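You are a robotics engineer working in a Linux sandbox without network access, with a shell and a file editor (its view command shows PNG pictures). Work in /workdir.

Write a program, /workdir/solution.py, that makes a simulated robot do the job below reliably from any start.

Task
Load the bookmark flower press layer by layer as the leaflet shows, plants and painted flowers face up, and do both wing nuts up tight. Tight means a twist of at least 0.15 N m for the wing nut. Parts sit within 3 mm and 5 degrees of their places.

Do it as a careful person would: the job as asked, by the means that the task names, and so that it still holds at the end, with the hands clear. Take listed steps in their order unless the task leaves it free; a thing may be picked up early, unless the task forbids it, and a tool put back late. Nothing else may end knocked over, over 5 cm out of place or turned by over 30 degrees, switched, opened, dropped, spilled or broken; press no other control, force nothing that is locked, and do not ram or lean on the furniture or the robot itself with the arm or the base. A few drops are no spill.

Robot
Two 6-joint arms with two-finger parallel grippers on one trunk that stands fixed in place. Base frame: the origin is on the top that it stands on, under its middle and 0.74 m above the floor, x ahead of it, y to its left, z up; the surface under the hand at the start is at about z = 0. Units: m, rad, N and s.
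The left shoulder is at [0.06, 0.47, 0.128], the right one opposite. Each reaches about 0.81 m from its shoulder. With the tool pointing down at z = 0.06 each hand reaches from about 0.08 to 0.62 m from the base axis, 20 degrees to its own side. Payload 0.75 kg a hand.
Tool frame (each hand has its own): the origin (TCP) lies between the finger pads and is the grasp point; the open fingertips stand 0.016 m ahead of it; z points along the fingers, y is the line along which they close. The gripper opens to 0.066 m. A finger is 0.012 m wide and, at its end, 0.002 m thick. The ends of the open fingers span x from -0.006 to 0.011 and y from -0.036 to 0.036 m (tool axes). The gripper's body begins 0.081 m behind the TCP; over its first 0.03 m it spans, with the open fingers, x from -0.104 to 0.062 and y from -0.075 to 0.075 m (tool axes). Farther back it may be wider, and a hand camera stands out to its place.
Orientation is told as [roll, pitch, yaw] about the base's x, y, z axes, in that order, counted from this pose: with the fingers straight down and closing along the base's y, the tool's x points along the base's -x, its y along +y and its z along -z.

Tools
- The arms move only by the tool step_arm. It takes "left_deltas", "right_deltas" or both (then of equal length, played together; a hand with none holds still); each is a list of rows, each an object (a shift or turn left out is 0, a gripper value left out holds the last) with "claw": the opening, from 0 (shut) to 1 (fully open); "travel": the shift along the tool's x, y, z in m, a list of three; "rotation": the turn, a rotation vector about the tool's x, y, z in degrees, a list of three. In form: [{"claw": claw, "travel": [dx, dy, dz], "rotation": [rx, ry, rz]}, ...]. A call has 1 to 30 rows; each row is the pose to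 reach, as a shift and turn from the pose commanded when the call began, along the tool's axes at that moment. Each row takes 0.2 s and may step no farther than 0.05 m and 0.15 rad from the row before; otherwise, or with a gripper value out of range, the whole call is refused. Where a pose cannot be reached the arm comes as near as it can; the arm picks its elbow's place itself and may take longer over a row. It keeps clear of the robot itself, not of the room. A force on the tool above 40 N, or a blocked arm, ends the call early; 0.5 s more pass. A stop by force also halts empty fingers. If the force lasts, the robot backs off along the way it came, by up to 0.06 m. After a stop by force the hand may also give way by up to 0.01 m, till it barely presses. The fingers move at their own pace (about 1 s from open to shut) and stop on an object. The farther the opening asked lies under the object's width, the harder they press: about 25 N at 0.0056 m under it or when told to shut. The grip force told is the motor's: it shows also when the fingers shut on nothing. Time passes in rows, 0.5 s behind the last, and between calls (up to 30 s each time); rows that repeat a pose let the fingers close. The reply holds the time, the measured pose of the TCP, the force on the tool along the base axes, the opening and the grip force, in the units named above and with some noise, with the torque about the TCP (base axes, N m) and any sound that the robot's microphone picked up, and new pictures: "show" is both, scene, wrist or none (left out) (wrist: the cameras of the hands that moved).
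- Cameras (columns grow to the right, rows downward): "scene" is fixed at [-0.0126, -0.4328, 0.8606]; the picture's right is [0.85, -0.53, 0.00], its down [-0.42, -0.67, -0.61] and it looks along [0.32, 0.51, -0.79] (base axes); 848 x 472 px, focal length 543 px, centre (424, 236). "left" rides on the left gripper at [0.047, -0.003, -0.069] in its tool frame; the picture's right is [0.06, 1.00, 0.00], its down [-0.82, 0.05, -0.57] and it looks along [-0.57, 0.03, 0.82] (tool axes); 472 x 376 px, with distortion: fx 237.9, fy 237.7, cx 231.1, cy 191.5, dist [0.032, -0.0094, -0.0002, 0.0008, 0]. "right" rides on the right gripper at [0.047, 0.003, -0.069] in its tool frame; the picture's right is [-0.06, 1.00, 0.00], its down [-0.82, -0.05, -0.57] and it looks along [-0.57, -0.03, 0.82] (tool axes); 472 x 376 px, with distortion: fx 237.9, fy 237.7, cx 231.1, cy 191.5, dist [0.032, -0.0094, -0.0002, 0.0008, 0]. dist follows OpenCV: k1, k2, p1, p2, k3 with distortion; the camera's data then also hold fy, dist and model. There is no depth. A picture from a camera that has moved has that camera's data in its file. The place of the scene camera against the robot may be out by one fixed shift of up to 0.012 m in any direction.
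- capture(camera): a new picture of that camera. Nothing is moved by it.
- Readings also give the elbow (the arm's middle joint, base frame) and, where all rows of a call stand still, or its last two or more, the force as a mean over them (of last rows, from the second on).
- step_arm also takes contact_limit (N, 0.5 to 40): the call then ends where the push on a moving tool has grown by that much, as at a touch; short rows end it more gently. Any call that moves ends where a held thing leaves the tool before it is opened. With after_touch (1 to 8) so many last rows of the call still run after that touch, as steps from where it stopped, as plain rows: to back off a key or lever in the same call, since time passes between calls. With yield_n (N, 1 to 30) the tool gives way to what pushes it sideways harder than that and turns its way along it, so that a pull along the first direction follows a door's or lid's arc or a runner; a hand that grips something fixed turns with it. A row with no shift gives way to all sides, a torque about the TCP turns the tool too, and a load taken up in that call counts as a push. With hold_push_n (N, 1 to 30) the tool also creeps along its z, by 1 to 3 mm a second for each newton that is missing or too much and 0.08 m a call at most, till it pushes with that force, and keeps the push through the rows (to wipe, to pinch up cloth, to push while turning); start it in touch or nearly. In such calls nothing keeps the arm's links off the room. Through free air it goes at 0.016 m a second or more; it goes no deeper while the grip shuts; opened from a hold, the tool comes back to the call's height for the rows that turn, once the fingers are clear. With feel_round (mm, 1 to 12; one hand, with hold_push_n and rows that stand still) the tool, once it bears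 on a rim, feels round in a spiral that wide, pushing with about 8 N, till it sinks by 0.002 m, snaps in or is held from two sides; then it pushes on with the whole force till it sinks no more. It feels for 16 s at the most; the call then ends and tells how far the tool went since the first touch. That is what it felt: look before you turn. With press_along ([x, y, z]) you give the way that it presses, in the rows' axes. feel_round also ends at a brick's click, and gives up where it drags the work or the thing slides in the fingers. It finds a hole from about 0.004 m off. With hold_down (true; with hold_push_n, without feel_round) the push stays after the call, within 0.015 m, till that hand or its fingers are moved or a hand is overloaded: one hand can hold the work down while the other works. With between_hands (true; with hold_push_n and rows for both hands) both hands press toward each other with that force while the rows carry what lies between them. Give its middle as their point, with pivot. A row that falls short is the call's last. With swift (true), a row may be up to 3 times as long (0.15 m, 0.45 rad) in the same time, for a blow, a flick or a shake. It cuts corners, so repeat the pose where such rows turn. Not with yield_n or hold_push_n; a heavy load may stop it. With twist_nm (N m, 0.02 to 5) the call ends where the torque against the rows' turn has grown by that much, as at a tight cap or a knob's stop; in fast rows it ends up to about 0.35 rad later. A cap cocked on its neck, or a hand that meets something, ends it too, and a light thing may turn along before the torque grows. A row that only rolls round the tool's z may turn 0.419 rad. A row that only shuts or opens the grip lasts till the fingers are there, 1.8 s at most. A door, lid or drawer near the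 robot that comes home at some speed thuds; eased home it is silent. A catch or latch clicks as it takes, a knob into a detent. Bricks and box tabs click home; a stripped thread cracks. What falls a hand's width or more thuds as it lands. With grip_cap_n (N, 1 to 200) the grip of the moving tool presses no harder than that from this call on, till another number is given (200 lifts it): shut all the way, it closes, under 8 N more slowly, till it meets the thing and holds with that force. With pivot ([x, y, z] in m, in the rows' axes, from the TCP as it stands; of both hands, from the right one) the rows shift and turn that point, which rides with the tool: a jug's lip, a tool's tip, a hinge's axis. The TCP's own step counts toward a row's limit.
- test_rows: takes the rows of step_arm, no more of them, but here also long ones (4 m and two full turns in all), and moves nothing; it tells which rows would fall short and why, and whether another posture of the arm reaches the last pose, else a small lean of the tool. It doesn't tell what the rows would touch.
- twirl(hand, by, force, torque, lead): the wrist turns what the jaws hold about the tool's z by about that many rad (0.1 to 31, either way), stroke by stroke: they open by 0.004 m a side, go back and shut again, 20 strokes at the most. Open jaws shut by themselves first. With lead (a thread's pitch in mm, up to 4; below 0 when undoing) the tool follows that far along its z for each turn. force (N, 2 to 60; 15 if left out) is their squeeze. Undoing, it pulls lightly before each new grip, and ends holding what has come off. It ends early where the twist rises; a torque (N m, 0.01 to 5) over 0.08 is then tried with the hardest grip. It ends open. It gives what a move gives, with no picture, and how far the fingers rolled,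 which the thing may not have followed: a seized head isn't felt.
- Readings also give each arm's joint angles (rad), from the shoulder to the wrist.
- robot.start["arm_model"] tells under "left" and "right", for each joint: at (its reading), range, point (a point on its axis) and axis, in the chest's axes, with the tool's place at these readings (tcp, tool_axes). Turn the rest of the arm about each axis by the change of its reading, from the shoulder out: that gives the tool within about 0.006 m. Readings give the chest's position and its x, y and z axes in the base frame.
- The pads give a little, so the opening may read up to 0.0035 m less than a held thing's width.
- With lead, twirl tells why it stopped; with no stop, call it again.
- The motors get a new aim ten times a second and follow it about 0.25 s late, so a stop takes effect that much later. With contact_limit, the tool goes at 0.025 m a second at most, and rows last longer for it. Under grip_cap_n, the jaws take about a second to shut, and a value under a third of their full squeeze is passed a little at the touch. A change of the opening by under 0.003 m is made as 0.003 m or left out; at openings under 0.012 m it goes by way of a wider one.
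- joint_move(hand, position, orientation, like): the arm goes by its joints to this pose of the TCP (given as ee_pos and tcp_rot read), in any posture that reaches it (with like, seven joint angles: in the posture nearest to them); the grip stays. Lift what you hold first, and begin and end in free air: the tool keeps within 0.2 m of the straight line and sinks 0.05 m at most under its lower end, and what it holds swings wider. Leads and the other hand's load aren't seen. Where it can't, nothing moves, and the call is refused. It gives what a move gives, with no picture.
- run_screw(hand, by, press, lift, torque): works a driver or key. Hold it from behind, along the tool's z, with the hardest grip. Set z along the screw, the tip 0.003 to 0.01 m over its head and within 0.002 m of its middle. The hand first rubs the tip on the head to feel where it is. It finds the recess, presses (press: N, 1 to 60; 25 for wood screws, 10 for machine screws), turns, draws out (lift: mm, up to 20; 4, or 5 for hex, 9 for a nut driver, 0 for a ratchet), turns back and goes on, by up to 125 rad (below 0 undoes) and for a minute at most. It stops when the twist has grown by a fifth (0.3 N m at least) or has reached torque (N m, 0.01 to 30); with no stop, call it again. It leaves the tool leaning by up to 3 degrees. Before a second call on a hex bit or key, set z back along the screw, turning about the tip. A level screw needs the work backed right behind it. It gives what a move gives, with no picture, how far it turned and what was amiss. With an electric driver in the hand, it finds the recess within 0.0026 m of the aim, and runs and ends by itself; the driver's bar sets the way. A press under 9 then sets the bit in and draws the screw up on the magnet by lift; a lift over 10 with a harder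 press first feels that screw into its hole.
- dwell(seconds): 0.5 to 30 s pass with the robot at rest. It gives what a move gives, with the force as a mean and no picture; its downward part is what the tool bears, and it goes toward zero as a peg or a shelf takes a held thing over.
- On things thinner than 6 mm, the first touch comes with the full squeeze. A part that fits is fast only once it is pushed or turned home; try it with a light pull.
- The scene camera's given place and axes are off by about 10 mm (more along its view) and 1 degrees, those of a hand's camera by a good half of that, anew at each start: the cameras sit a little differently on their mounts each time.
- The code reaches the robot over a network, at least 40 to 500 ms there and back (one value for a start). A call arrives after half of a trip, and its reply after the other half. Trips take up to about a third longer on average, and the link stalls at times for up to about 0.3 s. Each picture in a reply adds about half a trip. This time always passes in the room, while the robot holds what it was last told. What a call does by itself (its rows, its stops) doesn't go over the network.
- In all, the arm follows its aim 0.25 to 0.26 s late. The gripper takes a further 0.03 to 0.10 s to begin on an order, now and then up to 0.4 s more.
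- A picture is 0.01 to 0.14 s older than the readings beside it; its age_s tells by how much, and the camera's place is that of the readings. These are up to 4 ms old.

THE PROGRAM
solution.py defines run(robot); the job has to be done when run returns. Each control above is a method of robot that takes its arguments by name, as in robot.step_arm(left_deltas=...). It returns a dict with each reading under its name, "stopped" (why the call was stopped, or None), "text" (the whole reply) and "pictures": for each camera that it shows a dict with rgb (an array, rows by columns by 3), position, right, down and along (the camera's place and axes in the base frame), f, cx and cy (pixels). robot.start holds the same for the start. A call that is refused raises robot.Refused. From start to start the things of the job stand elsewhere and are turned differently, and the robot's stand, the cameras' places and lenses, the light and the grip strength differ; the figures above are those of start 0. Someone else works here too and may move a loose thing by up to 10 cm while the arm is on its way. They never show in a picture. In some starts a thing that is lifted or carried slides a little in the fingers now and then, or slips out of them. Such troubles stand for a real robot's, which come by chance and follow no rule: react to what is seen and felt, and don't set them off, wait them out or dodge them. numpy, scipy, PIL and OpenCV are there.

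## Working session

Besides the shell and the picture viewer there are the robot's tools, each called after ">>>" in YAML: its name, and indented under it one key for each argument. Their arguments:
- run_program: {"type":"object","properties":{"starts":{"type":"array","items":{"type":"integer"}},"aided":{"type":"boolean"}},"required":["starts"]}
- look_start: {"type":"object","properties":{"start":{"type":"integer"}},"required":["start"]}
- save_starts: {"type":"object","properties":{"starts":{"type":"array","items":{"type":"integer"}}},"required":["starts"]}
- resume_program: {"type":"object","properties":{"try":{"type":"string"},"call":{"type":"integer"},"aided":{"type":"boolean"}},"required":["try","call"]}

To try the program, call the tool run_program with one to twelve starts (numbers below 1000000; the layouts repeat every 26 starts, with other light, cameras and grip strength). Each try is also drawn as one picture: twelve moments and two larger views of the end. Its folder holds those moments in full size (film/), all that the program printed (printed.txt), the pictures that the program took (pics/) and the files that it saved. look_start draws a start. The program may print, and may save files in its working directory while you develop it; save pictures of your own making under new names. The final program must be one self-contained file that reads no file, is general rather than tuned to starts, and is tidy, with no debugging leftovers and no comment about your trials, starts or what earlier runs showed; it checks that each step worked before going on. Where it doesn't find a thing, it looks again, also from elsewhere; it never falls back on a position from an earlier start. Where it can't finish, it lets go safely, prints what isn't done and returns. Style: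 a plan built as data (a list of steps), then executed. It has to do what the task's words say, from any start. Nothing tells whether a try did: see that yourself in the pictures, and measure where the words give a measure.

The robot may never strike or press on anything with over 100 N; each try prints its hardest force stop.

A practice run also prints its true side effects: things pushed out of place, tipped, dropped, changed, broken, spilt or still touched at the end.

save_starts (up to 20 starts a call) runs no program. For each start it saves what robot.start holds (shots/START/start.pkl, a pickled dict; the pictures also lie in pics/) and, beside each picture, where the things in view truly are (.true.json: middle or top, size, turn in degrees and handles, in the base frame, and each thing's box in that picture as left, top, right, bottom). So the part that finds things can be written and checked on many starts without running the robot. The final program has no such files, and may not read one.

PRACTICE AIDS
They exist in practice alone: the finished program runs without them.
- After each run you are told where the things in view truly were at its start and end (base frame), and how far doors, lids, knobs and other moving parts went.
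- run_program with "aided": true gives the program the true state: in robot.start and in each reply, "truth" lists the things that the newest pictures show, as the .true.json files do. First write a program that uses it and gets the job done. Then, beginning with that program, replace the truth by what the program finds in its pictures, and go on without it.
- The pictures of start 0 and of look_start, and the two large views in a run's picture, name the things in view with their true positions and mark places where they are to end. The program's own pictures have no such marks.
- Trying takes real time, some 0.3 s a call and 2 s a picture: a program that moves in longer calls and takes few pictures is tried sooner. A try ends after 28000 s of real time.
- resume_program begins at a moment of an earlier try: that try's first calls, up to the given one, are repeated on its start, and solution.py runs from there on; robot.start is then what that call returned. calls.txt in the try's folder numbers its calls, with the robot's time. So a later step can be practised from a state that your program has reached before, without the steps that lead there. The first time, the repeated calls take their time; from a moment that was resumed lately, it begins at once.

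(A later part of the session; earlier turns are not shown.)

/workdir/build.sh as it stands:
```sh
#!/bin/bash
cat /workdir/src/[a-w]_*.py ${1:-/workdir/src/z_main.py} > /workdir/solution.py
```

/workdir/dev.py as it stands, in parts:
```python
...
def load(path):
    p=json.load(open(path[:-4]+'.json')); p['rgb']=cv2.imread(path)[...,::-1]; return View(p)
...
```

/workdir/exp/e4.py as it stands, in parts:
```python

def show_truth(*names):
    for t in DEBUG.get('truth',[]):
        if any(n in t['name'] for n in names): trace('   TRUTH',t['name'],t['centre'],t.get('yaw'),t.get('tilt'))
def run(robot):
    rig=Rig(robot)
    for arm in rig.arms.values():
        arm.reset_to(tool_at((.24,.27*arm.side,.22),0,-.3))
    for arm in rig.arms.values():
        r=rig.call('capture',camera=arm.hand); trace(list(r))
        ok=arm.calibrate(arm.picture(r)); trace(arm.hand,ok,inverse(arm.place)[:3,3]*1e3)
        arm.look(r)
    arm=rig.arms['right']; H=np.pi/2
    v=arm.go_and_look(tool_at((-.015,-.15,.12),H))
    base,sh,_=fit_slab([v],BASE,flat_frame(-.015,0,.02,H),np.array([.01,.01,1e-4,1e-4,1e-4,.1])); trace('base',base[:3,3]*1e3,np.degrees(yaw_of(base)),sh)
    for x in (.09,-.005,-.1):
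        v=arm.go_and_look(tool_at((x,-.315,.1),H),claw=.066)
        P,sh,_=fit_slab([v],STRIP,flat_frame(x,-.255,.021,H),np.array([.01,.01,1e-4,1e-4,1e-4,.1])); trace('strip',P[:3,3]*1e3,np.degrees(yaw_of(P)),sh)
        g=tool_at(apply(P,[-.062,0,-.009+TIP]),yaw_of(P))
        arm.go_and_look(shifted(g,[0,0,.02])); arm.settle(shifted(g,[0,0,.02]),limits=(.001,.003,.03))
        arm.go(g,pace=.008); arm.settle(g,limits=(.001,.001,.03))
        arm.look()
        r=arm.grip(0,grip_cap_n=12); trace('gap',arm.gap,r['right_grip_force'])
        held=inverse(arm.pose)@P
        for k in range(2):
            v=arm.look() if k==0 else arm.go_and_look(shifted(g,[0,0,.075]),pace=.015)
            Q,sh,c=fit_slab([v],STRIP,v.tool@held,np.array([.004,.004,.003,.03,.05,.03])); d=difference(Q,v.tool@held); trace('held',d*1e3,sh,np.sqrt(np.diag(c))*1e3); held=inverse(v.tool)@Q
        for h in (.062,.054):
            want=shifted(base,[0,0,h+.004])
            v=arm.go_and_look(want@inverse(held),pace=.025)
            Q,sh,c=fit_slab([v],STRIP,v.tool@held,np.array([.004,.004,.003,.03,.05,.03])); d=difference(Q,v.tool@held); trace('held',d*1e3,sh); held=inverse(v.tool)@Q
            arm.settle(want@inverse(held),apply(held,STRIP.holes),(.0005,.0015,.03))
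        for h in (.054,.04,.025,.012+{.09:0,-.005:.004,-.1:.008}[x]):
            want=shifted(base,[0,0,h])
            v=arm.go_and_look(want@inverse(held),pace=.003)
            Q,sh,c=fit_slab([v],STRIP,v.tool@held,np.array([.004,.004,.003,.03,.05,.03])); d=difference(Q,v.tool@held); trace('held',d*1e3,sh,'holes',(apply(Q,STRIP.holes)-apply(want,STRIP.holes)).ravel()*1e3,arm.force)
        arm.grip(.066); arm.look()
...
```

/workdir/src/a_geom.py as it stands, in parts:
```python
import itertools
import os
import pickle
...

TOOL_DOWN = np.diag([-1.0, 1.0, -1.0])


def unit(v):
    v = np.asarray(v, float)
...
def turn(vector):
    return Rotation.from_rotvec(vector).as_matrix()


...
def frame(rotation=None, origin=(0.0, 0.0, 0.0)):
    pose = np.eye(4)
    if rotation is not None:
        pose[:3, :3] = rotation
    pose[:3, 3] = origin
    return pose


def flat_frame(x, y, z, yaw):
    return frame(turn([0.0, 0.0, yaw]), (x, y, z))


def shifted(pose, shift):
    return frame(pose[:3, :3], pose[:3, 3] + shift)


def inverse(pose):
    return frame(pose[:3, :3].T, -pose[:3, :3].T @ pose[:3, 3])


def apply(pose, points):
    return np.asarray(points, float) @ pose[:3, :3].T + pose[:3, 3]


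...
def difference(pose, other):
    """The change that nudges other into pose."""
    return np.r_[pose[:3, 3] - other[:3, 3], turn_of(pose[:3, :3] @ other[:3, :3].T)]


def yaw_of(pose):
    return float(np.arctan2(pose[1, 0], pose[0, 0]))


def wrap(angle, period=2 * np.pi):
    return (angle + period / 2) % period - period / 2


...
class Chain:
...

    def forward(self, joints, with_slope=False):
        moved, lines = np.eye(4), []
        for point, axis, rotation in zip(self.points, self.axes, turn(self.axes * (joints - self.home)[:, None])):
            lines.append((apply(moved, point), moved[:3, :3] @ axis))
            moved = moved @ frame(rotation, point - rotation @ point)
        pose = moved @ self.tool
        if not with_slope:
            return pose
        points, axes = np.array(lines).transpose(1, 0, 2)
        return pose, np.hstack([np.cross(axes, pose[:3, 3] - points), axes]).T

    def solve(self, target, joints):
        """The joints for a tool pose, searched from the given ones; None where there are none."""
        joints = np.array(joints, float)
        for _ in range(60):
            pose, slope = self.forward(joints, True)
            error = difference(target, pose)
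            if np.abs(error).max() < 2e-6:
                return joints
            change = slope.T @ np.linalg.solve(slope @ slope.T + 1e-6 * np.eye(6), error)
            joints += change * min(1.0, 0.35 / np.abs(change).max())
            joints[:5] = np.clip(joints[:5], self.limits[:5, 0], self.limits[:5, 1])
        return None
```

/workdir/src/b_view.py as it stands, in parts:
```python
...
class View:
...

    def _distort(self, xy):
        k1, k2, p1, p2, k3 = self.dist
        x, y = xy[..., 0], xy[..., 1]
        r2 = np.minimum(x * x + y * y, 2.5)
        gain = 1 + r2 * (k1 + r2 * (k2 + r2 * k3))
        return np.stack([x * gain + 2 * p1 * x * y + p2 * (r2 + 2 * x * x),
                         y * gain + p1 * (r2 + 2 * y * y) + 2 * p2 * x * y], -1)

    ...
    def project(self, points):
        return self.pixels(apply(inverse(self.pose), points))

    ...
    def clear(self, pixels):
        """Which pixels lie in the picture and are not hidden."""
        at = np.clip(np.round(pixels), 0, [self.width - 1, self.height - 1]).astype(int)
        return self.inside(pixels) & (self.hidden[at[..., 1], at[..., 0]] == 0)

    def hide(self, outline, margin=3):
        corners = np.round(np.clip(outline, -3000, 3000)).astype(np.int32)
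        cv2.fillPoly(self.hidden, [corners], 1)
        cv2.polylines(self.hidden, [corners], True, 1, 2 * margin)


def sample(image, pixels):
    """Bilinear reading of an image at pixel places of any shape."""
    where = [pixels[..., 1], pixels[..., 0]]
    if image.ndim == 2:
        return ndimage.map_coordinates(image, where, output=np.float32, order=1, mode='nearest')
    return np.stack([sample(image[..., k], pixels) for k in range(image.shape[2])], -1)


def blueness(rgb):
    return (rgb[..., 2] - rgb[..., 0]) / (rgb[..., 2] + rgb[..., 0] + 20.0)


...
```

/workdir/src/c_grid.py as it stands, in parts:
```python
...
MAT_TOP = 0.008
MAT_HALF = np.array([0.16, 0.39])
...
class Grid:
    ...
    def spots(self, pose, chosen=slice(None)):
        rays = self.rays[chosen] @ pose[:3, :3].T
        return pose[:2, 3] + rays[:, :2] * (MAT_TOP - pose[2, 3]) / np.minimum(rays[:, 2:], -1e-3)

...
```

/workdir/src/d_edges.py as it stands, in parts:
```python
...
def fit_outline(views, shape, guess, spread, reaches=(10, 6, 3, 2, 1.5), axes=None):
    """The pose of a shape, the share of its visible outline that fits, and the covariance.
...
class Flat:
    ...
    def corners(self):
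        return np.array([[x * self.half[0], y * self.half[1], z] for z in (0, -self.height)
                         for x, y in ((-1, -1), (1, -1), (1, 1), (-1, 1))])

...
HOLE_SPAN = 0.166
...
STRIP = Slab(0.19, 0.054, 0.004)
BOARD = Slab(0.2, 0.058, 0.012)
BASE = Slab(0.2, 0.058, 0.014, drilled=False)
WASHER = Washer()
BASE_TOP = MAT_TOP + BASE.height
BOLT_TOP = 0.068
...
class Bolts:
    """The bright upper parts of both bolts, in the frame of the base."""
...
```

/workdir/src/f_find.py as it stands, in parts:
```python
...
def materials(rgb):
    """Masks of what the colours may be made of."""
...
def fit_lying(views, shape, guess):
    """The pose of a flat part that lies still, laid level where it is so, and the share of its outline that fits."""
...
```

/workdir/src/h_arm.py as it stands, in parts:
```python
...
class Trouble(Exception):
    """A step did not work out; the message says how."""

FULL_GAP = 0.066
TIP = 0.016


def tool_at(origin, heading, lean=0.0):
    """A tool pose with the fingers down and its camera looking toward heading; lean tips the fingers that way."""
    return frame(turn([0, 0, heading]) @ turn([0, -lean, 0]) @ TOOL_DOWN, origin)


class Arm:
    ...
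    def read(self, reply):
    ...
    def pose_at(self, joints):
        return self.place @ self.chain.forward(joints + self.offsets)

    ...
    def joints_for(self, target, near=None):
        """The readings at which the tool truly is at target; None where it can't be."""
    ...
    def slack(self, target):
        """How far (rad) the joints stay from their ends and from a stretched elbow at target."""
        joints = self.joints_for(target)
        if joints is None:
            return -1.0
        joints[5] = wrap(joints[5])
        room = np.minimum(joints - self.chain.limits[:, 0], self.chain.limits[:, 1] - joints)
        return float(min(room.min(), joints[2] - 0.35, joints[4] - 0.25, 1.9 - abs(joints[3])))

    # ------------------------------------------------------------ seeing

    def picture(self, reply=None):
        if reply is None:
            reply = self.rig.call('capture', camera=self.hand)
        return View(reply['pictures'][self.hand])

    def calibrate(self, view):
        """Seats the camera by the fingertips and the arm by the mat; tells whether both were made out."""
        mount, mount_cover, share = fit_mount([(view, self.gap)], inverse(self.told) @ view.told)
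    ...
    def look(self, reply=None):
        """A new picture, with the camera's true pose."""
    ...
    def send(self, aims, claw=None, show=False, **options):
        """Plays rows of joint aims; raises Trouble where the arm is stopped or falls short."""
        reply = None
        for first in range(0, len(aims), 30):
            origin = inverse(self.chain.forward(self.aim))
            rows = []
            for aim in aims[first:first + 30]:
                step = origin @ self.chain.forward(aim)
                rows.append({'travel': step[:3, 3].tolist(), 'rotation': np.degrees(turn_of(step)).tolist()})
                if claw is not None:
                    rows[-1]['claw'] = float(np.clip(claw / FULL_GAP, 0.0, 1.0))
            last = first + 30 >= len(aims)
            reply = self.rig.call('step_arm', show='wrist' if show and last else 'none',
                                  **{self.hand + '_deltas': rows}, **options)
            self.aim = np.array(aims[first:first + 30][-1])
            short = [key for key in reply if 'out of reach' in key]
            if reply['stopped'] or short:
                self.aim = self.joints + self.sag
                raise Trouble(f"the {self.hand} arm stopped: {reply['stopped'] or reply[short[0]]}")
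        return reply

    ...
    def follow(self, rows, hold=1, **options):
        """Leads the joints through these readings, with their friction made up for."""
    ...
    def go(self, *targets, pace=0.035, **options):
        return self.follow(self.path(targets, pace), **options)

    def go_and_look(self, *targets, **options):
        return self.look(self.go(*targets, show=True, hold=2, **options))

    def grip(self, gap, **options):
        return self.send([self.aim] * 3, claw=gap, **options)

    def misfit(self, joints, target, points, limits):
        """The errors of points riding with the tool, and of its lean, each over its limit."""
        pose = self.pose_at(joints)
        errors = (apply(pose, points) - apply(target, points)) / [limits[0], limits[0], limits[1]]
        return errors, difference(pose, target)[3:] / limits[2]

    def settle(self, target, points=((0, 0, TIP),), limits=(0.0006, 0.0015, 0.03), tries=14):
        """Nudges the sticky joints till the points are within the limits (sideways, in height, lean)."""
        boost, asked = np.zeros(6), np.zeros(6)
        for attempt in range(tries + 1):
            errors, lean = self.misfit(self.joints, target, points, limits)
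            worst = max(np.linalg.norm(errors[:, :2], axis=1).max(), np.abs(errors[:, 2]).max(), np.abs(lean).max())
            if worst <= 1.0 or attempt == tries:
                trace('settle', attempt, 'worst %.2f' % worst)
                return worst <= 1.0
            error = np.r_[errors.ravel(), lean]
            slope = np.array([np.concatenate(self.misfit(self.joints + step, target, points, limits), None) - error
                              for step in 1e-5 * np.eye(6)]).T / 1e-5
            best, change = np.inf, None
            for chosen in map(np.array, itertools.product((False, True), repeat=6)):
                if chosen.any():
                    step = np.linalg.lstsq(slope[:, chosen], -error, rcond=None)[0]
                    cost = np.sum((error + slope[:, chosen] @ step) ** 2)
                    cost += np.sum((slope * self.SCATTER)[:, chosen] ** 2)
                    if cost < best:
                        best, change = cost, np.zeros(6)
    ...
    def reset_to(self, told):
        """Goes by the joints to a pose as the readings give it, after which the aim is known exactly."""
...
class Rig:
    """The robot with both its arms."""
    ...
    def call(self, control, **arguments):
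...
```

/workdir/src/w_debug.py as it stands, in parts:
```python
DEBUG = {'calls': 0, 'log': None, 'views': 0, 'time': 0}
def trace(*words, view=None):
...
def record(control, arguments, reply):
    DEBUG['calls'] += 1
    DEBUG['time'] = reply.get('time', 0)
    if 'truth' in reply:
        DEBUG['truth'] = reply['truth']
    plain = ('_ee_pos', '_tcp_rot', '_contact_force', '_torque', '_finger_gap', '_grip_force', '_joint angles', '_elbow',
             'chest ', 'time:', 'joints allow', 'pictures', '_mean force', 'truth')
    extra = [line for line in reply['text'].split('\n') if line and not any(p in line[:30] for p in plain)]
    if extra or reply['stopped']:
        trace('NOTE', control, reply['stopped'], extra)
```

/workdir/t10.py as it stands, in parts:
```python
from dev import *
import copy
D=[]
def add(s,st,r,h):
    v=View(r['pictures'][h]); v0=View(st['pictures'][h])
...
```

View /workdir/tmp/a.png

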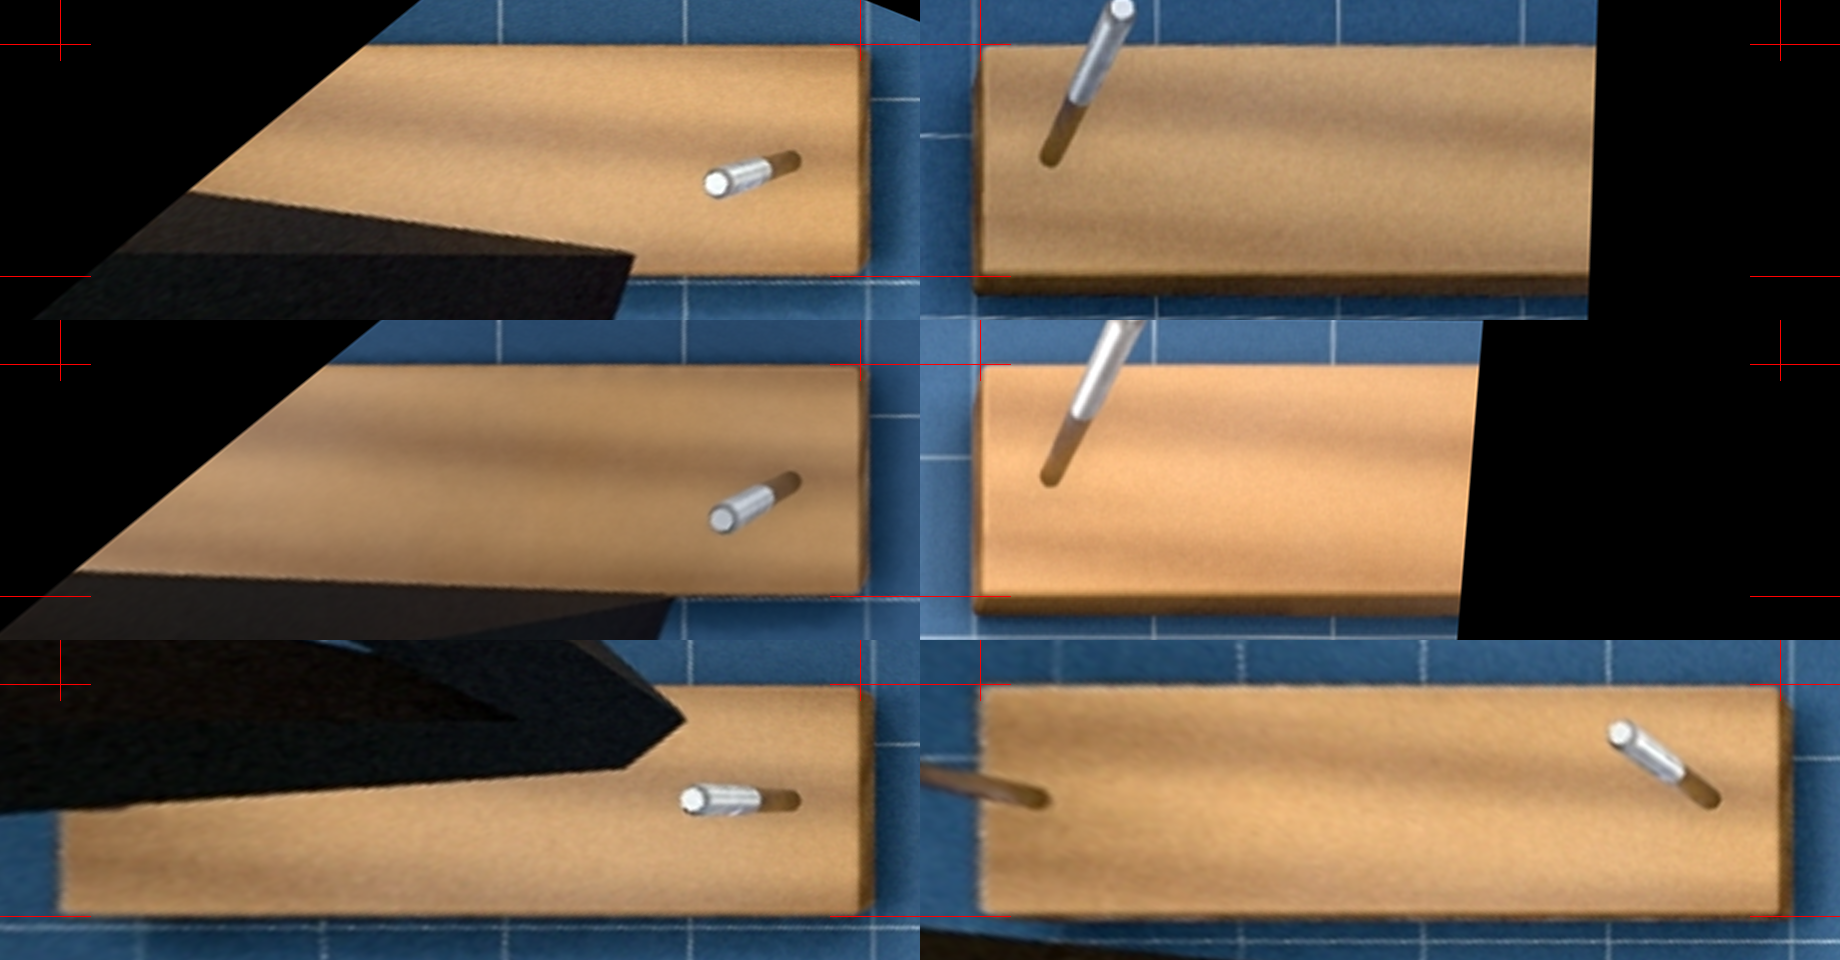

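```bash
cd /workdir && cat > src/g_room.py <<'E'


# ---------------------------------------------------------------- keeping clear

def box_points(low, high, step):
    """Points over the faces of a box."""
    axes = [np.linspace(a, b, int(np.ceil((b - a) / step)) + 1) for a, b in zip(low, high)]
    points = np.stack(np.meshgrid(*axes), -1).reshape(-1, 3)
    return points[(np.isclose(points, low) | np.isclose(points, high)).any(1)]


BODY = np.vstack([box_points((-0.036, -0.075, -0.111), (0.036, 0.075, -0.081), 0.02),
                  box_points((0.035, -0.016, -0.095), (0.064, 0.016, -0.06), 0.02),
                  box_points((-0.118, -0.026, -0.16), (-0.04, 0.026, -0.1), 0.02),
                  box_points((-0.04, -0.04, -0.24), (0.04, 0.04, -0.111), 0.03)])


def finger_points(gap, depths=(0, 0.004, 0.008, 0.014, 0.021, 0.03, 0.04, 0.05, 0.065, 0.08)):
    """Points over both fingers at these distances from their ends, in the tool's frame."""
    return np.array([(x, side * (gap / 2 + y), TIP - depth) for depth in depths for side in (-1, 1)
                     for x in np.linspace(max(-0.002 - 0.35 * depth, -0.022), min(0.0085 + 0.19 * depth, 0.022), 3)
                     for y in (0, min(0.002 + 0.49 * depth, 0.025))])


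class Block:
    """A box to keep clear of."""

    def __init__(self, pose, low, high):
        self.back = inverse(pose @ frame(None, (np.array(low) + high) / 2))
        self.half = (np.array(high) - low) / 2

    def distance(self, points):
        beyond = np.abs(apply(self.back, points)) - self.half
        return float((np.linalg.norm(np.maximum(beyond, 0), axis=1) + np.minimum(beyond.max(1), 0)).min())


def floor_under(points):
    return np.where((np.abs(points[..., :2]) < MAT_HALF + 0.001).all(-1), MAT_TOP, 0.0)


def headroom(points):
    return float((points[:, 2] - floor_under(points)).min())


def cluttered(view, points):
    """The share of the points at which the picture shows something other than bare mat or table."""
    pixels = view.project(points)
    colours = sample(cv2.medianBlur(view.rgb, 5), pixels)
    taken = ~materials(colours)['ground'] & (colours.max(1) > 45) & (blueness(colours) < 0.12)
    return float((taken & view.clear(pixels)).mean())


LEAFLET = Block(frame(turn([0, np.radians(20), 0]), (MAT_HALF[0] + 0.002, 0, 0)), (0, -0.23, 0), (0.1, 0.23, 0.3))
E
python - <<'E'
s=open('/workdir/src/h_arm.py').read()
s=s.replace("FULL_GAP = 0.066\nTIP = 0.016\n\n\n","")
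s=s.replace("""            if reply['stopped'] or short:
                self.aim = self.joints + self.sag
""","""            if reply['stopped'] or short:
                self.aim = self.joints.copy()
""")
old=s[s.index("    def misfit("):s.index("            if worst <= 1.0 or attempt")]
new='''    def sunk(self, joints, points, height):
        """The joints with the shoulder alone turned till the points are at this mean height."""
        joints = joints.copy()
        for _ in range(2):
            here, lower = (apply(self.pose_at(joints + [0, step, 0, 0, 0, 0]), points)[:, 2].mean() for step in (0, 1e-3))
            joints[1] += 1e-3 * (height - here) / (lower - here)
        return joints

    def misfit(self, joints, target, points, limits, above):
        """The errors of points riding with the tool, and of its lean and height, each over its limit."""
        wanted = apply(target, points)
        height = apply(self.pose_at(joints), points)[:, 2].mean() - wanted[:, 2].mean()
        if above:
            joints = self.sunk(joints, points, wanted[:, 2].mean())
        pose = self.pose_at(joints)
        errors = (apply(pose, points) - wanted) / [limits[0], limits[0], limits[1]]
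        return errors, np.r_[difference(pose, target)[3:] / limits[2], (height - above) / (0.55 * above) if above else 0]

    def dip(self, points, height):
        """Lowers the points to a height by the shoulder alone, so that no other joint can slip them aside."""
        for extra in (0.0, 0.001, 0.002):
            start = self.joints
            goal = self.sunk(start, points, height - extra)
            self.follow([start + (goal - start) * share for share in (0.25, 0.5, 0.75, 1.0)])
            if apply(self.pose, points)[:, 2].mean() < height + 0.0008:
                return

    def settle(self, target, points=((0, 0, TIP),), limits=(0.0006, 0.0015, 0.03), above=0.0, tries=14):
        """Nudges the sticky joints till the points are within the limits (sideways, in height, lean).

        With above, the tool stays about that far over the target, placed so that a dip will bring it there.
        """
        boost, asked = np.zeros(6), np.zeros(6)
        for attempt in range(tries + 1):
            errors, lean = self.misfit(self.joints, target, points, limits, above)
            worst = max(np.linalg.norm(errors[:, :2], axis=1).max(), np.abs(errors[:, 2]).max(), np.abs(lean).max())
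'''
s=s.replace(old,new)
s=s.replace("""np.concatenate(self.misfit(self.joints + step, target, points, limits), None) - error
                              for step in 1e-5 * np.eye(6)]).T / 1e-5""","""np.concatenate(self.misfit(self.joints + step, target, points, limits, above), None)
                              - error for step in 1e-5 * np.eye(6)]).T / 1e-5""")
s=s.replace('''    # ------------------------------------------------------------ seeing
''','''    def hull(self, target, gap):
        """Points over the fingers, the gripper and the forearm with the tool at target."""
        points = apply(target, np.vstack([finger_points(gap), BODY]))
        joints = self.joints_for(target)
        if joints is None:
            return points
        elbow, wrist = apply(self.place, self.chain.links(joints + self.offsets)[1][[2, 4]])
        forearm = np.linspace(elbow, wrist, 10)[:, None] + 0.035 * np.vstack([np.eye(3), -np.eye(3)])
        return np.vstack([points, forearm.reshape(-1, 3)])

    # ------------------------------------------------------------ seeing
''')
s=s.replace('''    def go_and_look(''','''    def rise(self, height, **options):
        """Lifts the tool straight up till its point is at this height."""
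        if self.pose[2, 3] < height - 0.004:
            return self.go(shifted(self.pose, [0, 0, height - self.pose[2, 3]]), **options)

    def over_to(self, target, **options):
        """Goes to a pose by way of free air, and looks there."""
        height = max(TRAVEL_HEIGHT, min(target[2, 3], self.pose[2, 3]))
        stops = [shifted(pose, [0, 0, height - pose[2, 3]]) for pose in (self.pose, target) if pose[2, 3] < height - 0.004]
        if np.linalg.norm((target - self.pose)[:2, 3]) < 0.015 and np.linalg.norm(difference(target, self.pose)[3:]) < 0.2:
            stops = []
        return self.go_and_look(*stops, target, **options)

    def go_and_look(''')
s=s.replace('''def tool_at(''','''TRAVEL_HEIGHT = 0.108


def tool_at(''')
open('/workdir/src/h_arm.py','w').write(s)
s=open('/workdir/src/a_geom.py').read()
old=s[s.index("    def forward("):s.index("    def solve(")]
new='''    def links(self, joints):
        """The tool's pose, and a point and the direction of each joint's axis."""
        moved, lines = np.eye(4), []
        for point, axis, rotation in zip(self.points, self.axes, turn(self.axes * (joints - self.home)[:, None])):
            lines.append((apply(moved, point), moved[:3, :3] @ axis))
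            moved = moved @ frame(rotation, point - rotation @ point)
        return (moved @ self.tool, *np.array(lines).transpose(1, 0, 2))

    def forward(self, joints):
        return self.links(joints)[0]

'''
s=s.replace(old,new)
s=s.replace('''            pose, slope = self.forward(joints, True)
''','''            pose, points, axes = self.links(joints)
            slope = np.hstack([np.cross(axes, pose[:3, 3] - points), axes]).T
''')
s=s.replace("TOOL_DOWN = np.diag([-1.0, 1.0, -1.0])\n","TOOL_DOWN = np.diag([-1.0, 1.0, -1.0])\nFULL_GAP = 0.066\nTIP = 0.016\n")
open('/workdir/src/a_geom.py','w').write(s)
E
cat > t.py <<'E'
from dev import *
import time
class R: pass
r=R(); r.start=pickle.load(open('shots/3/start.pkl','rb'))
rig=Rig(r); a=rig.arms['right']
print(a.chain.links(a.joints)[1])
for my in(-.015,.035,.085):
  for h,a in rig.arms.items():
    a.place=inverse(flat_frame(.375,my,0,0))
    t0=time.time()
    print(my,h,[[round(a.slack(tool_at((-.015,off*a.side,z),-a.side*np.pi/2,lean)),2) for z in(.04,.11)] for off,lean in ((.062,0),(.062,.2),(.062,.35),(.045,0),(.045,.2),(.083,0),(-.083,0))],(time.time()-t0)/14)
E
python t.py
```

```text
[[ 0.0599 -0.47    0.0799]
 [ 0.0599 -0.47    0.1279]
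 [ 0.1886 -0.2834  0.3334]
 [ 0.2974 -0.1256  0.3901]
 [ 0.3519 -0.0467  0.4185]
 [ 0.3506 -0.0483  0.3138]]
-0.015 left [[0.56, 0.61], [0.66, 0.74], [0.61, 0.79], [0.5, 0.55], [0.62, 0.68], [0.62, 0.68], [-1.0, -1.0]] 0.004040939467293876
-0.015 right [[0.64, 0.71], [0.73, 0.82], [0.57, 0.76], [0.6, 0.66], [0.69, 0.77], [0.7, 0.77], [-1.0, -1.0]] 0.004035047122410366
0.035 left [[0.69, 0.77], [0.7, 0.87], [0.56, 0.75], [0.65, 0.72], [0.72, 0.82], [0.74, 0.82], [-1.0, -1.0]] 0.003984042576381138
0.035 right [[0.49, 0.54], [0.61, 0.68], [0.63, 0.75], [0.43, 0.45], [0.56, 0.62], [0.56, 0.62], [-1.0, -1.0]] 0.0039789676666259766
0.085 left [[0.81, 0.89], [0.65, 0.85], [0.53, 0.73], [0.77, 0.85], [0.66, 0.86], [0.81, 0.93], [0.4, 0.37]] 0.0016828605106898717
0.085 right [[0.28, -0.06], [0.45, 0.5], [0.54, 0.6], [0.06, -1.0], [0.39, 0.36], [0.38, 0.33], [-1.0, -1.0]] 0.005289946283612933
```

```bash
cd /workdir && cat > src/m_job.py <<'E'


# ---------------------------------------------------------------- the workplace

class Grasp:
    """A way to take a part: by which arm, with the tool where, and how wide the fingers open and close."""

    def __init__(self, arm, tool, part_pose, width, opening, cost=0.0):
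        self.arm, self.tool, self.width, self.opening, self.cost = arm, tool, width, opening, cost
        self.held = inverse(tool) @ part_pose


class Bench:
    """What is known of the things on the table, and looking for them."""

    FIRST_LOOKS = [((0.24, 0.27, 0.22), -0.3), ((0.3, 0.24, 0.25), -0.4), ((0.24, 0.33, 0.2), -0.15)]
    SEARCH_LOOKS = [((-0.04, 0.13, 0.17), -1.57, -0.1), ((-0.13, 0.27, 0.22), 0.0, -0.3),
                    ((-0.19, 0.12, 0.2), -1.57, -0.35), ((-0.17, 0.1, 0.2), 0.0, -0.3),
                    ((-0.01, 0.33, 0.2), -1.57, -0.2), ((0.05, 0.12, 0.2), -1.57, -0.3),
                    ((-0.17, 0.3, 0.2), -1.57, -0.3), ((-0.02, 0.24, 0.22), 0.0, -0.3)]

    def __init__(self, robot):
        self.rig = Rig(robot)
        self.arms = list(self.rig.arms.values())
        self.parts = []
        self.press = None
        self.stack = []
        self.busy = set()

    @property
    def stack_top(self):
        return BASE_TOP + sum(SHAPES[kind].height for kind in self.stack)

    def bolt(self, end):
        """The tip of the bolt at the left (1) or right (-1) end of the press."""
        return apply(self.press, [end * HOLE_SPAN / 2, 0, BOLT_TOP - BASE_TOP])

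    def calibrate(self):
        for arm in sorted(self.arms, key=lambda a: -a.side * a.told[1, 3]):
            for (x, y, z), lean in self.FIRST_LOOKS:
                arm.reset_to(tool_at((x, y * arm.side, z), 0.0, lean))
                reply = self.rig.call('capture', camera=arm.hand)
                if arm.calibrate(arm.picture(reply)):
                    self.note(arm.look(reply))
                    break
            else:
                raise Trouble(f'the {arm.hand} camera does not make out the mat')

    # ------------------------------------------------------------ sharing the space

    def rest(self, arm):
        arm.over_to(tool_at((-0.08, 0.36 * arm.side, 0.19), 0.0), look=False)
        self.busy.discard(arm)

    def use(self, arm):
        """Sends the other arm out of the way."""
        for other in self.arms:
            if other is not arm and (other in self.busy or abs(other.pose[1, 3]) < 0.33):
                self.rest(other)
        self.busy.add(arm)

    def blocks(self, arm, without=None):
        """The things to keep clear of."""
        blocks = [LEAFLET, Block(arm.place, (-0.047, -0.047, 0), (0.047, 0.047, 0.06)),
                  Block(arm.place, (-0.022, -0.022, 0), (0.022, 0.022, 1.0))]
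        if self.press is not None and without != 'press':
            blocks.append(Block(self.press, (*-BASE.half, -BASE_TOP), (*BASE.half, self.stack_top - BASE_TOP)))
            blocks += [Block(frame(None, self.bolt(end)), (-0.017, -0.017, -BOLT_TOP), (0.017, 0.017, 0.01))
                       for end in (-1, 1)]
        return blocks + [Block(part.pose, *part.shape.corners()[[4, 2]]) for part in self.parts if part is not without]

    def clearance(self, arm, tool, gap, without=None):
        points = arm.hull(tool, gap)
        return min(block.distance(points) for block in self.blocks(arm, without))

    # ------------------------------------------------------------ keeping track of things

    def loose(self, part):
        """Whether a sighting is of a loose part on the table, not of the press or the leaflet."""
        place = part.pose[:3, 3]
        if LEAFLET.distance(place[None]) < 0.005 or np.linalg.norm(place - part.view.pose[:3, 3]) > 0.42:
            return False
        if self.press is None or part.kind == 'base':
            return True
        sight = np.linspace(place, part.view.pose[:3, 3], 60)
        press = Block(self.press, (*-BASE.half, -BASE_TOP), (*BASE.half, self.stack_top - BASE_TOP + 0.003))
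        return press.distance(sight) > 0

    def note(self, view, finders=(find_slabs, find_washers)):
        """Takes in the parts that a picture shows, in place of what was known of those spots."""
        seen = [part for finder in finders for part in finder(view)]
        for part in seen:
            if part.kind == 'base' and not self.stack and self.loose(part):
                self.press = flat_frame(*part.pose[:3, 3], np.pi / 2 + wrap(yaw_of(part.pose) - np.pi / 2, np.pi))
        seen = [part for part in seen if part.kind != 'base' and self.loose(part)]
        self.parts = seen + [old for old in self.parts if self.loose(old) and
                             all(np.linalg.norm((old.pose - new.pose)[:2, 3]) > 0.015 for new in seen)]
        trace('noted', [(p.kind, np.round(p.pose[:3, 3] * 1e3).tolist()) for p in seen])
        return seen

    def search(self, found, what):
        """Looks round with both hands till found() holds."""
        for (x, y, z), heading, lean in self.SEARCH_LOOKS:
            for arm in sorted(self.arms, key=lambda a: a not in self.busy):
                target = tool_at((x, y * arm.side, z), heading * arm.side, lean)
                if found():
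                    return
                if arm.slack(target) > 0.1 and self.clearance(arm, target, FULL_GAP) > 0.01:
                    self.use(arm)
                    self.note(arm.over_to(target, claw=FULL_GAP))
        if not found():
            raise Trouble(f'no {what} is to be seen')

    def known(self, kind):
        self.search(lambda: any(part.kind == kind for part in self.parts), kind)
        return [part for part in self.parts if part.kind == kind]

    def survey(self):
        self.calibrate()
        self.search(lambda: self.press is not None, 'press base')

    def see_press(self, view):
        """Measures the press anew by its top layer and its bolts; tells whether it was made out."""
        shape = SHAPES[self.stack[-1]] if self.stack else BASE
        top = shifted(self.press, [0, 0, self.stack_top - BASE_TOP])
        top, top_share, _ = fit_outline([view], shape, top, ON_MAT * [0.5, 0.5, 1, 1, 1, 0.4], (8, 4, 2))
        guess = flat_frame(*top[:2, 3], BASE_TOP, yaw_of(top))
        press, share, cover = fit_outline([view], Bolts(self.stack_top), guess,
                                          ON_MAT * [0.12, 0.12, 1, 1, 1, 0.12], (3, 2, 1.5, 1.5))
        trace('press', top[:2, 3] * 1e3, '%.2f' % top_share, press[:2, 3] * 1e3, '%.2f %.2f' % (np.degrees(yaw_of(press)), share), np.sqrt(np.diag(cover))[[0, 1, 5]] * 1e3)
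        if top_share < 0.4 or share < 0.4:
            return False
        self.press = press
        return True


# ---------------------------------------------------------------- layers and washers

class Loader(Bench):
    """Puts the flat parts over the bolts."""

    GRIP = {STRIP: 12, BOARD: 25, WASHER: 12}
    ENTRY = 0.0035

    def seat(self, arm, shape, end, bottom, held):
        """The pose of a flat part over the bolts, with its underside at this height."""
        if shape is not WASHER:
            return shifted(self.press, [0, 0, bottom + shape.height - BASE_TOP]) @ flat_frame(0, 0, 0, (arm.side > 0) * np.pi)
        return flat_frame(*self.bolt(end)[:2], bottom + shape.height, -arm.side * np.pi / 4)

    def grasps(self, part, end):
        """The ways to take a flat part that let an arm both fetch it and put it over the bolts."""
        shape = part.shape
        if shape is WASHER:
            level = frame(turn(np.cross([0, 0, 1.0], part.pose[:3, 2])), part.pose[:3, 3])
            ways = [(level @ flat_frame(0, 0, 0, yaw), 0.0, 0.1 * abs(yaw)) for yaw in np.radians([0, 30, -30, 60, -60, 90, -90])]
            depth, opening = 0.005, 0.032
        else:
            offsets = (0.062, 0.075, 0.03) if shape is STRIP else (0.045, 0.062, 0.03, 0.08)
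            ways = [(part.pose @ flat_frame(0, 0, 0, yaw), offset, 0.15 * rank)
                    for yaw in (0, np.pi) for rank, offset in enumerate(offsets)]
            depth, opening = 0.009, FULL_GAP
        view = part.view.copy()
        shape.hide(view, part.pose, 2)
        for (pose, offset, cost), lean, arm in itertools.product(ways, (0.0, 0.2, 0.35), self.arms):
            tool = pose @ tool_at((-offset, 0, -depth), 0.0, lean) @ frame(None, (-0.003, 0, -TIP))
            tips = apply(tool, finger_points(opening, [0]))
            tool = shifted(tool, [0, 0, max(0.0, 0.0008 - headroom(tips))])
            grasp = Grasp(arm, tool, pose, 2 * shape.half[1], opening)
            low, high = (self.seat(arm, shape, end, z, grasp.held) @ inverse(grasp.held) for z in (self.stack_top, 0.1))
            swing = abs(wrap(yaw_of(low) - yaw_of(tool)))
            cost += lean + 0.1 * (arm not in self.busy) + max(0.0, swing - 1.2)
            cost += 8 * cluttered(view, np.c_[tips[:, :2], np.full(len(tips), pose[2, 3] - 0.003)])
            yield cost, grasp, (tool, shifted(tool, [0, 0, 0.08]), low, high)

    def best_grasp(self, part, options):
        """The cheapest of the options whose poses are in easy reach and clear of other things."""
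        best = None
        for cost, grasp, poses in sorted(options, key=lambda option: option[0]):
            if best is not None and cost >= best.cost:
                break
            slack = 1.0
            for pose in poses:
                slack = min(slack, grasp.arm.slack(pose)) if slack > 0.08 else slack
            room = self.clearance(grasp.arm, grasp.tool, grasp.opening, part) if slack > 0.08 else 0.0
            grasp.cost = cost + 3 * max(0.0, 0.4 - slack) + 150 * max(0.0, 0.005 - room)
            if room > 0.001 and (best is None or grasp.cost < best.cost):
                best = grasp
        return best

    def go_over(self, kind, end):
        """Brings a hand over a part of this kind, checks that it is still there, and gives the grasp for it."""
        for _ in range(8):
            choices = [(self.best_grasp(part, self.grasps(part, end)), part) for part in self.known(kind)]
            choices = [choice for choice in choices if choice[0] is not None]
            if not choices:
                raise Trouble(f'the {kind} lies where no hand can take it')
            grasp, part = min(choices, key=lambda c: c[0].cost - end * c[1].pose[1, 3])
            arm = grasp.arm
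            self.use(arm)
            self.parts.remove(part)
            view = arm.over_to(shifted(grasp.tool, [0, 0, 0.08]), claw=grasp.opening)
            seen = [new for new in self.note(view, [find_washers if kind == 'washer' else find_slabs])
                    if new.kind == kind and np.linalg.norm((new.pose - part.pose)[:3, 3]) < 0.012]
            grasp = seen and self.best_grasp(seen[0], [o for o in self.grasps(seen[0], end) if o[1].arm is arm])
            if not grasp:
                continue
            pose = grasp.tool @ grasp.held
            closer = arm.over_to(shifted(grasp.tool, [0, 0, 0.024]))
            if fit_outline([closer], part.shape, pose, ON_MAT, (5, 2))[1] > 0.5:
                pose, _ = fit_lying([view, closer], part.shape, pose)
                grasp.tool = pose @ inverse(grasp.held)
                trace('grasp', kind, arm.hand, pose[:3, 3] * 1e3, np.degrees(yaw_of(pose)), 'held', grasp.held[:3, 3] * 1e3, 'cost %.2f' % grasp.cost)
                self.parts.remove(seen[0])
                return grasp
        raise Trouble(f'the {kind} is not where it was seen')

    def close_on(self, grasp, force):
        """Lowers the open fingers round a part and shuts them."""
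        arm, pose = grasp.arm, grasp.tool @ grasp.held
        tips = finger_points(grasp.opening, [0])[[1, 7]]
        arm.settle(shifted(grasp.tool, [0, 0, 0.02]), tips, (0.0015, 0.004, 0.04))
        arm.go(shifted(grasp.tool, [0, 0, 0.001]), pace=0.006)
        arm.settle(grasp.tool, tips, (0.001, 0.0008, 0.04), tries=6)
        arm.grip(0.0, grip_cap_n=force)
        trace('gripped', arm.gap, 'off', difference(arm.pose, grasp.tool) * 1e3)
        grasp.held = inverse(arm.pose) @ pose
        if abs(arm.gap - grasp.width + 0.001) > 0.0035:
            raise Trouble('the fingers did not close on the part')

    def see_held(self, grasp, shape, view):
        """Measures anew how a part sits in the fingers, since it may have slid."""
        if grasp.arm.gap < grasp.width - 0.005:
            raise Trouble('the part has slipped out of the fingers')
        spread = np.array([0.004, 0.001, 0.005, 0.03, 0.06, 0.02])
        pose, share, _ = fit_outline([view], shape, view.tool @ grasp.held, spread, (8, 4, 2, 1.5), view.tool)
        for slide, pitch in itertools.product((0, -0.007, 0.007), (0.12, -0.12, 0.26, -0.26, 0)):
            if share < 0.7:
                guess = view.tool @ frame(turn([0, pitch, 0]), (slide, 0, 0.002)) @ grasp.held
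                fit = fit_outline([view], shape, guess, 2 * spread, axes=view.tool)
                pose, share = (fit[0], fit[1]) if fit[1] > share else (pose, share)
        held = inverse(view.tool) @ pose
        trace('held', difference(held, grasp.held) * 1e3, '%.2f' % share)
        if share < 0.5:
            raise Trouble('the part in the fingers is not to be made out')
        moved = np.abs(apply(held, shape.holes) - apply(grasp.held, shape.holes)).max()
        grasp.held = held
        return moved

    def thread(self, grasp, shape, end):
        """Lowers a held part till the bolts are in its holes."""
        arm = grasp.arm

        def tool(bottom):
            return self.seat(arm, shape, end, bottom, grasp.held) @ inverse(grasp.held)

        for attempt in range(6):
            aside = [0, 0, 0.03] if shape is WASHER else [-0.06, 0, 0.012]
            view = arm.over_to(shifted(tool(BOLT_TOP + 0.01), aside))
            self.see_held(grasp, shape, view)
            shape.hide(view, view.tool @ grasp.held)
            if not self.see_press(view):
                raise Trouble('the press is not where it was')
            arm.go(shifted(tool(BOLT_TOP + 0.01), [0, 0, aside[2]]))
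            self.see_held(grasp, shape, arm.go_and_look(tool(BOLT_TOP + 0.007), pace=0.008))
            for _ in range(3):
                mouths = apply(grasp.held, shape.mouths())
                arm.settle(tool(BOLT_TOP - 0.001), mouths, (0.0004, 0.0008, 0.035), above=0.005)
                if self.see_held(grasp, shape, arm.look()) < 0.0006:
                    break
            arm.dip(mouths, BOLT_TOP - self.ENTRY)
            self.see_held(grasp, shape, arm.look())
            mouths = apply(arm.pose @ grasp.held, shape.mouths())
            trace('entry', (mouths - apply(self.seat(arm, shape, end, BOLT_TOP, grasp.held), shape.mouths())).ravel() * 1e3, arm.force)
            if mouths[:, 2].max() < BOLT_TOP - 0.0018:
                return
            arm.rise(arm.pose[2, 3] + 0.012, pace=0.004)
        raise Trouble('the holes do not go over the bolts')

    def lower(self, grasp, shape, end):
        """Slides a part down the bolts till the fingers all but touch the stack, and lets it go."""
        arm = grasp.arm
        entered = self.seat(arm, shape, end, BOLT_TOP, grasp.held) @ inverse(grasp.held)
        lowest = min(apply(entered, finger_points(grasp.width, [0]))[:, 2].min(), BOLT_TOP)
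        final = shifted(entered, [0, 0, self.stack_top + 0.0015 - lowest])
        way = arm.pose[2, 3] - final[2, 3]
        for left in np.linspace(way, 0, int(np.ceil(way / 0.013)) + 1)[1:]:
            arm.go(shifted(final, [0, 0, left]), pace=0.003)
            trace('lower', difference(arm.pose, final) * 1e3, arm.force)
        arm.grip(grasp.opening)

    def lies_in_place(self, view, shape, end, arm):
        """Whether a picture shows the part flat on the stack, round the bolts."""
        wanted = self.seat(arm, shape, end, self.stack_top, None)
        pose, share, _ = fit_outline([view], shape, wanted, np.array([0.003, 0.003, 0.003, 0.03, 0.03, 0.03]), (5, 3, 2, 1.5))
        errors = apply(pose, shape.holes) - apply(wanted, shape.holes)
        trace('in place?', errors.ravel() * 1e3, '%.2f' % share)
        return share > 0.5 and np.abs(errors[:, :2]).max() < 0.004 and np.abs(errors[:, 2]).max() < 0.003

    def lay(self, kind, end=0):
        shape = SHAPES[kind]
        grasp = self.go_over(kind, end)
        arm = grasp.arm
        self.close_on(grasp, self.GRIP[shape])
        self.see_held(grasp, shape, arm.go_and_look(shifted(arm.pose, [0, 0, 0.025]), pace=0.008))
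        self.thread(grasp, shape, end)
        self.lower(grasp, shape, end)
        view = arm.go_and_look(shifted(arm.pose, [0, 0, TRAVEL_HEIGHT - arm.pose[2, 3]]), pace=0.015)
        if not self.lies_in_place(view, shape, end, arm):
            raise Trouble(f'the {kind} does not lie in its place')
        if shape is not WASHER:
            self.stack.append(kind)
            self.see_press(view)
E
python - <<'E'
s=open('/workdir/src/b_view.py').read()
s=s.replace('''    def _distort(self, xy):''','''    def copy(self):
        twin = copy.copy(self)
        twin.hidden = self.hidden.copy()
        return twin

    def _distort(self, xy):''')
open('/workdir/src/b_view.py','w').write(s)
s=open('/workdir/src/a_geom.py').read()
s=s.replace("import itertools\n","import copy\nimport itertools\n")
open('/workdir/src/a_geom.py','w').write(s)
s=open('/workdir/src/h_arm.py').read()
s=s.replace('''    def over_to(self, target, **options):
        """Goes to a pose by way of free air, and looks there."""''','''    def over_to(self, target, look=True, **options):
        """Goes to a pose by way of free air, and looks there."""''')
s=s.replace("        return self.go_and_look(*stops, target, **options)","        return (self.go_and_look if look else self.go)(*stops, target, **options)")
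open('/workdir/src/h_arm.py','w').write(s)
s=open('/workdir/src/w_debug.py').read()
s=s.replace("'_mean force', 'truth')","'_mean force', 'truth', 'taken')")
s+='''

def show_truth(*names):
    for t in DEBUG.get('truth', []):
        if any(n in t['name'] for n in names):
            trace('   TRUTH', t['name'], t['centre'], t.get('yaw'), t.get('tilt'), {k: v for k, v in t.items() if k not in ('name', 'centre', 'yaw', 'tilt', 'size', 'box', 'foot_top_z')} or '')


class _Saver(pickle.Pickler):
    def persistent_id(self, obj):
        if obj is self.robot:
            return 'robot'
        for name, value in globals().items():
            if value is obj and name.isupper() and not isinstance(obj, (int, float, str, tuple, list, dict, np.ndarray)):
                return name
        if isinstance(obj, type) and globals().get(obj.__name__) is obj and obj.__name__ != 'Rotation':
            return obj.__name__
        return None


def save_state(job, label):
    with open('state_%s.pkl' % label, 'wb') as file:
        saver = _Saver(file)
        saver.robot = job.rig.robot
        saver.dump((DEBUG['calls'], job))
    trace('STATE', label, 'saved at call', DEBUG['calls'])


def load_state(robot, path):
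    class Loader_(pickle.Unpickler):
        def persistent_load(self, name):
            return robot if name == 'robot' else globals()[name]
    DEBUG['calls'], job = Loader_(open(path, 'rb')).load()
    return job
'''
open('/workdir/src/w_debug.py','w').write(s)
E
cat > exp/e5.py <<'E'

def run(robot):
    job=Loader(robot)
    job.survey()
    for k,(kind,end) in enumerate([('card',0),('pansy sheet',0),('blotter',0),('card',0),('fern sheet',0),('blotter',0),('top board',0),('washer',-1),('washer',1)]):
        trace('=== STEP',kind)
        job.lay(kind,end)
        show_truth('press',kind)
        save_state(job,k)
E
./build.sh exp/e5.py; python -c "import solution"
```

```text
(no output)
```

>>> run_program:
  starts: [3]
  aided: true

```text
start 3: the program crashed; ended at 74 s after 39 calls; force stops 0; side effects: none; picture: runs/008_start3/film.png
truly, at the start (base frame, m): corrugated card middle [0.275, 0.24, 0.019], turned -90.0 degrees; pansy sheet middle [0.37, -0.27, 0.019], turned -90.0 degrees; pink blotter middle [0.465, 0.24, 0.019], turned -90.0 degrees; corrugated card middle [0.465, -0.27, 0.019], turned -90.0 degrees; fern sheet middle [0.37, 0.24, 0.019], turned -90.0 degrees; pink blotter middle [0.275, -0.27, 0.019], turned -90.0 degrees; painted top board middle [0.47, -0.015, 0.014], turned -90.0 degrees; washer middle [0.26, 0.01, 0.018], turned -90.0 degrees; washer middle [0.26, -0.04, 0.018], turned -90.0 degrees; wing nut middle [0.222, 0.057, 0.013], turned 99.0 degrees; wing nut middle [0.222, -0.113, 0.015], turned -17.0 degrees; press base middle [0.36, -0.015, 0.038], turned -90.0 degrees; blue project board middle [0.375, -0.015, 0.009], turned -90.0 degrees; leaflet middle [0.635, -0.015, 0.133], turned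 -90.0 degrees
truly, at the end (base frame, m): corrugated card middle [0.359, -0.016, 0.025], turned -90.0 degrees; pansy sheet middle [0.37, -0.27, 0.019], turned -90.0 degrees; pink blotter middle [0.465, 0.24, 0.019], turned -90.0 degrees; corrugated card middle [0.465, -0.27, 0.019], turned -90.0 degrees; fern sheet middle [0.37, 0.24, 0.019], turned -90.0 degrees; pink blotter middle [0.275, -0.27, 0.019], turned -90.0 degrees; painted top board middle [0.47, -0.015, 0.014], turned -90.0 degrees; washer middle [0.26, 0.01, 0.018], turned -90.0 degrees; washer middle [0.26, -0.04, 0.018], turned -90.0 degrees; wing nut middle [0.222, 0.057, 0.013], turned 99.0 degrees; wing nut middle [0.224, -0.114, 0.015], turned -17.0 degrees; press base middle [0.36, -0.015, 0.038], turned -90.0 degrees; blue project board middle [0.375, -0.015, 0.009], turned -90.0 degrees; pink t-shirt middle [0.311, -0.557, 0.032], its own corners (two of the hem, then the upper outer ends) [[0.209, -0.584, 0.002], [0.298, -0.599, 0.001], [0.384, -0.629, 0.003], [0.273, -0.464, 0.001]], the middle of its top edge [0.407, -0.523, 0.009], 23% lying open; leaflet middle [0.635, -0.015, 0.133], turned -90.0 degrees
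Traceback (most recent call last):
  File "solution.py", line 1561, in run
    job.lay(kind,end)
    ~~~~~~~^^^^^^^^^^
  File "solution.py", line 1485, in lay
    raise Trouble(f'the {kind} does not lie in its place')
<run_path>.Trouble: the card does not lie in its place
```

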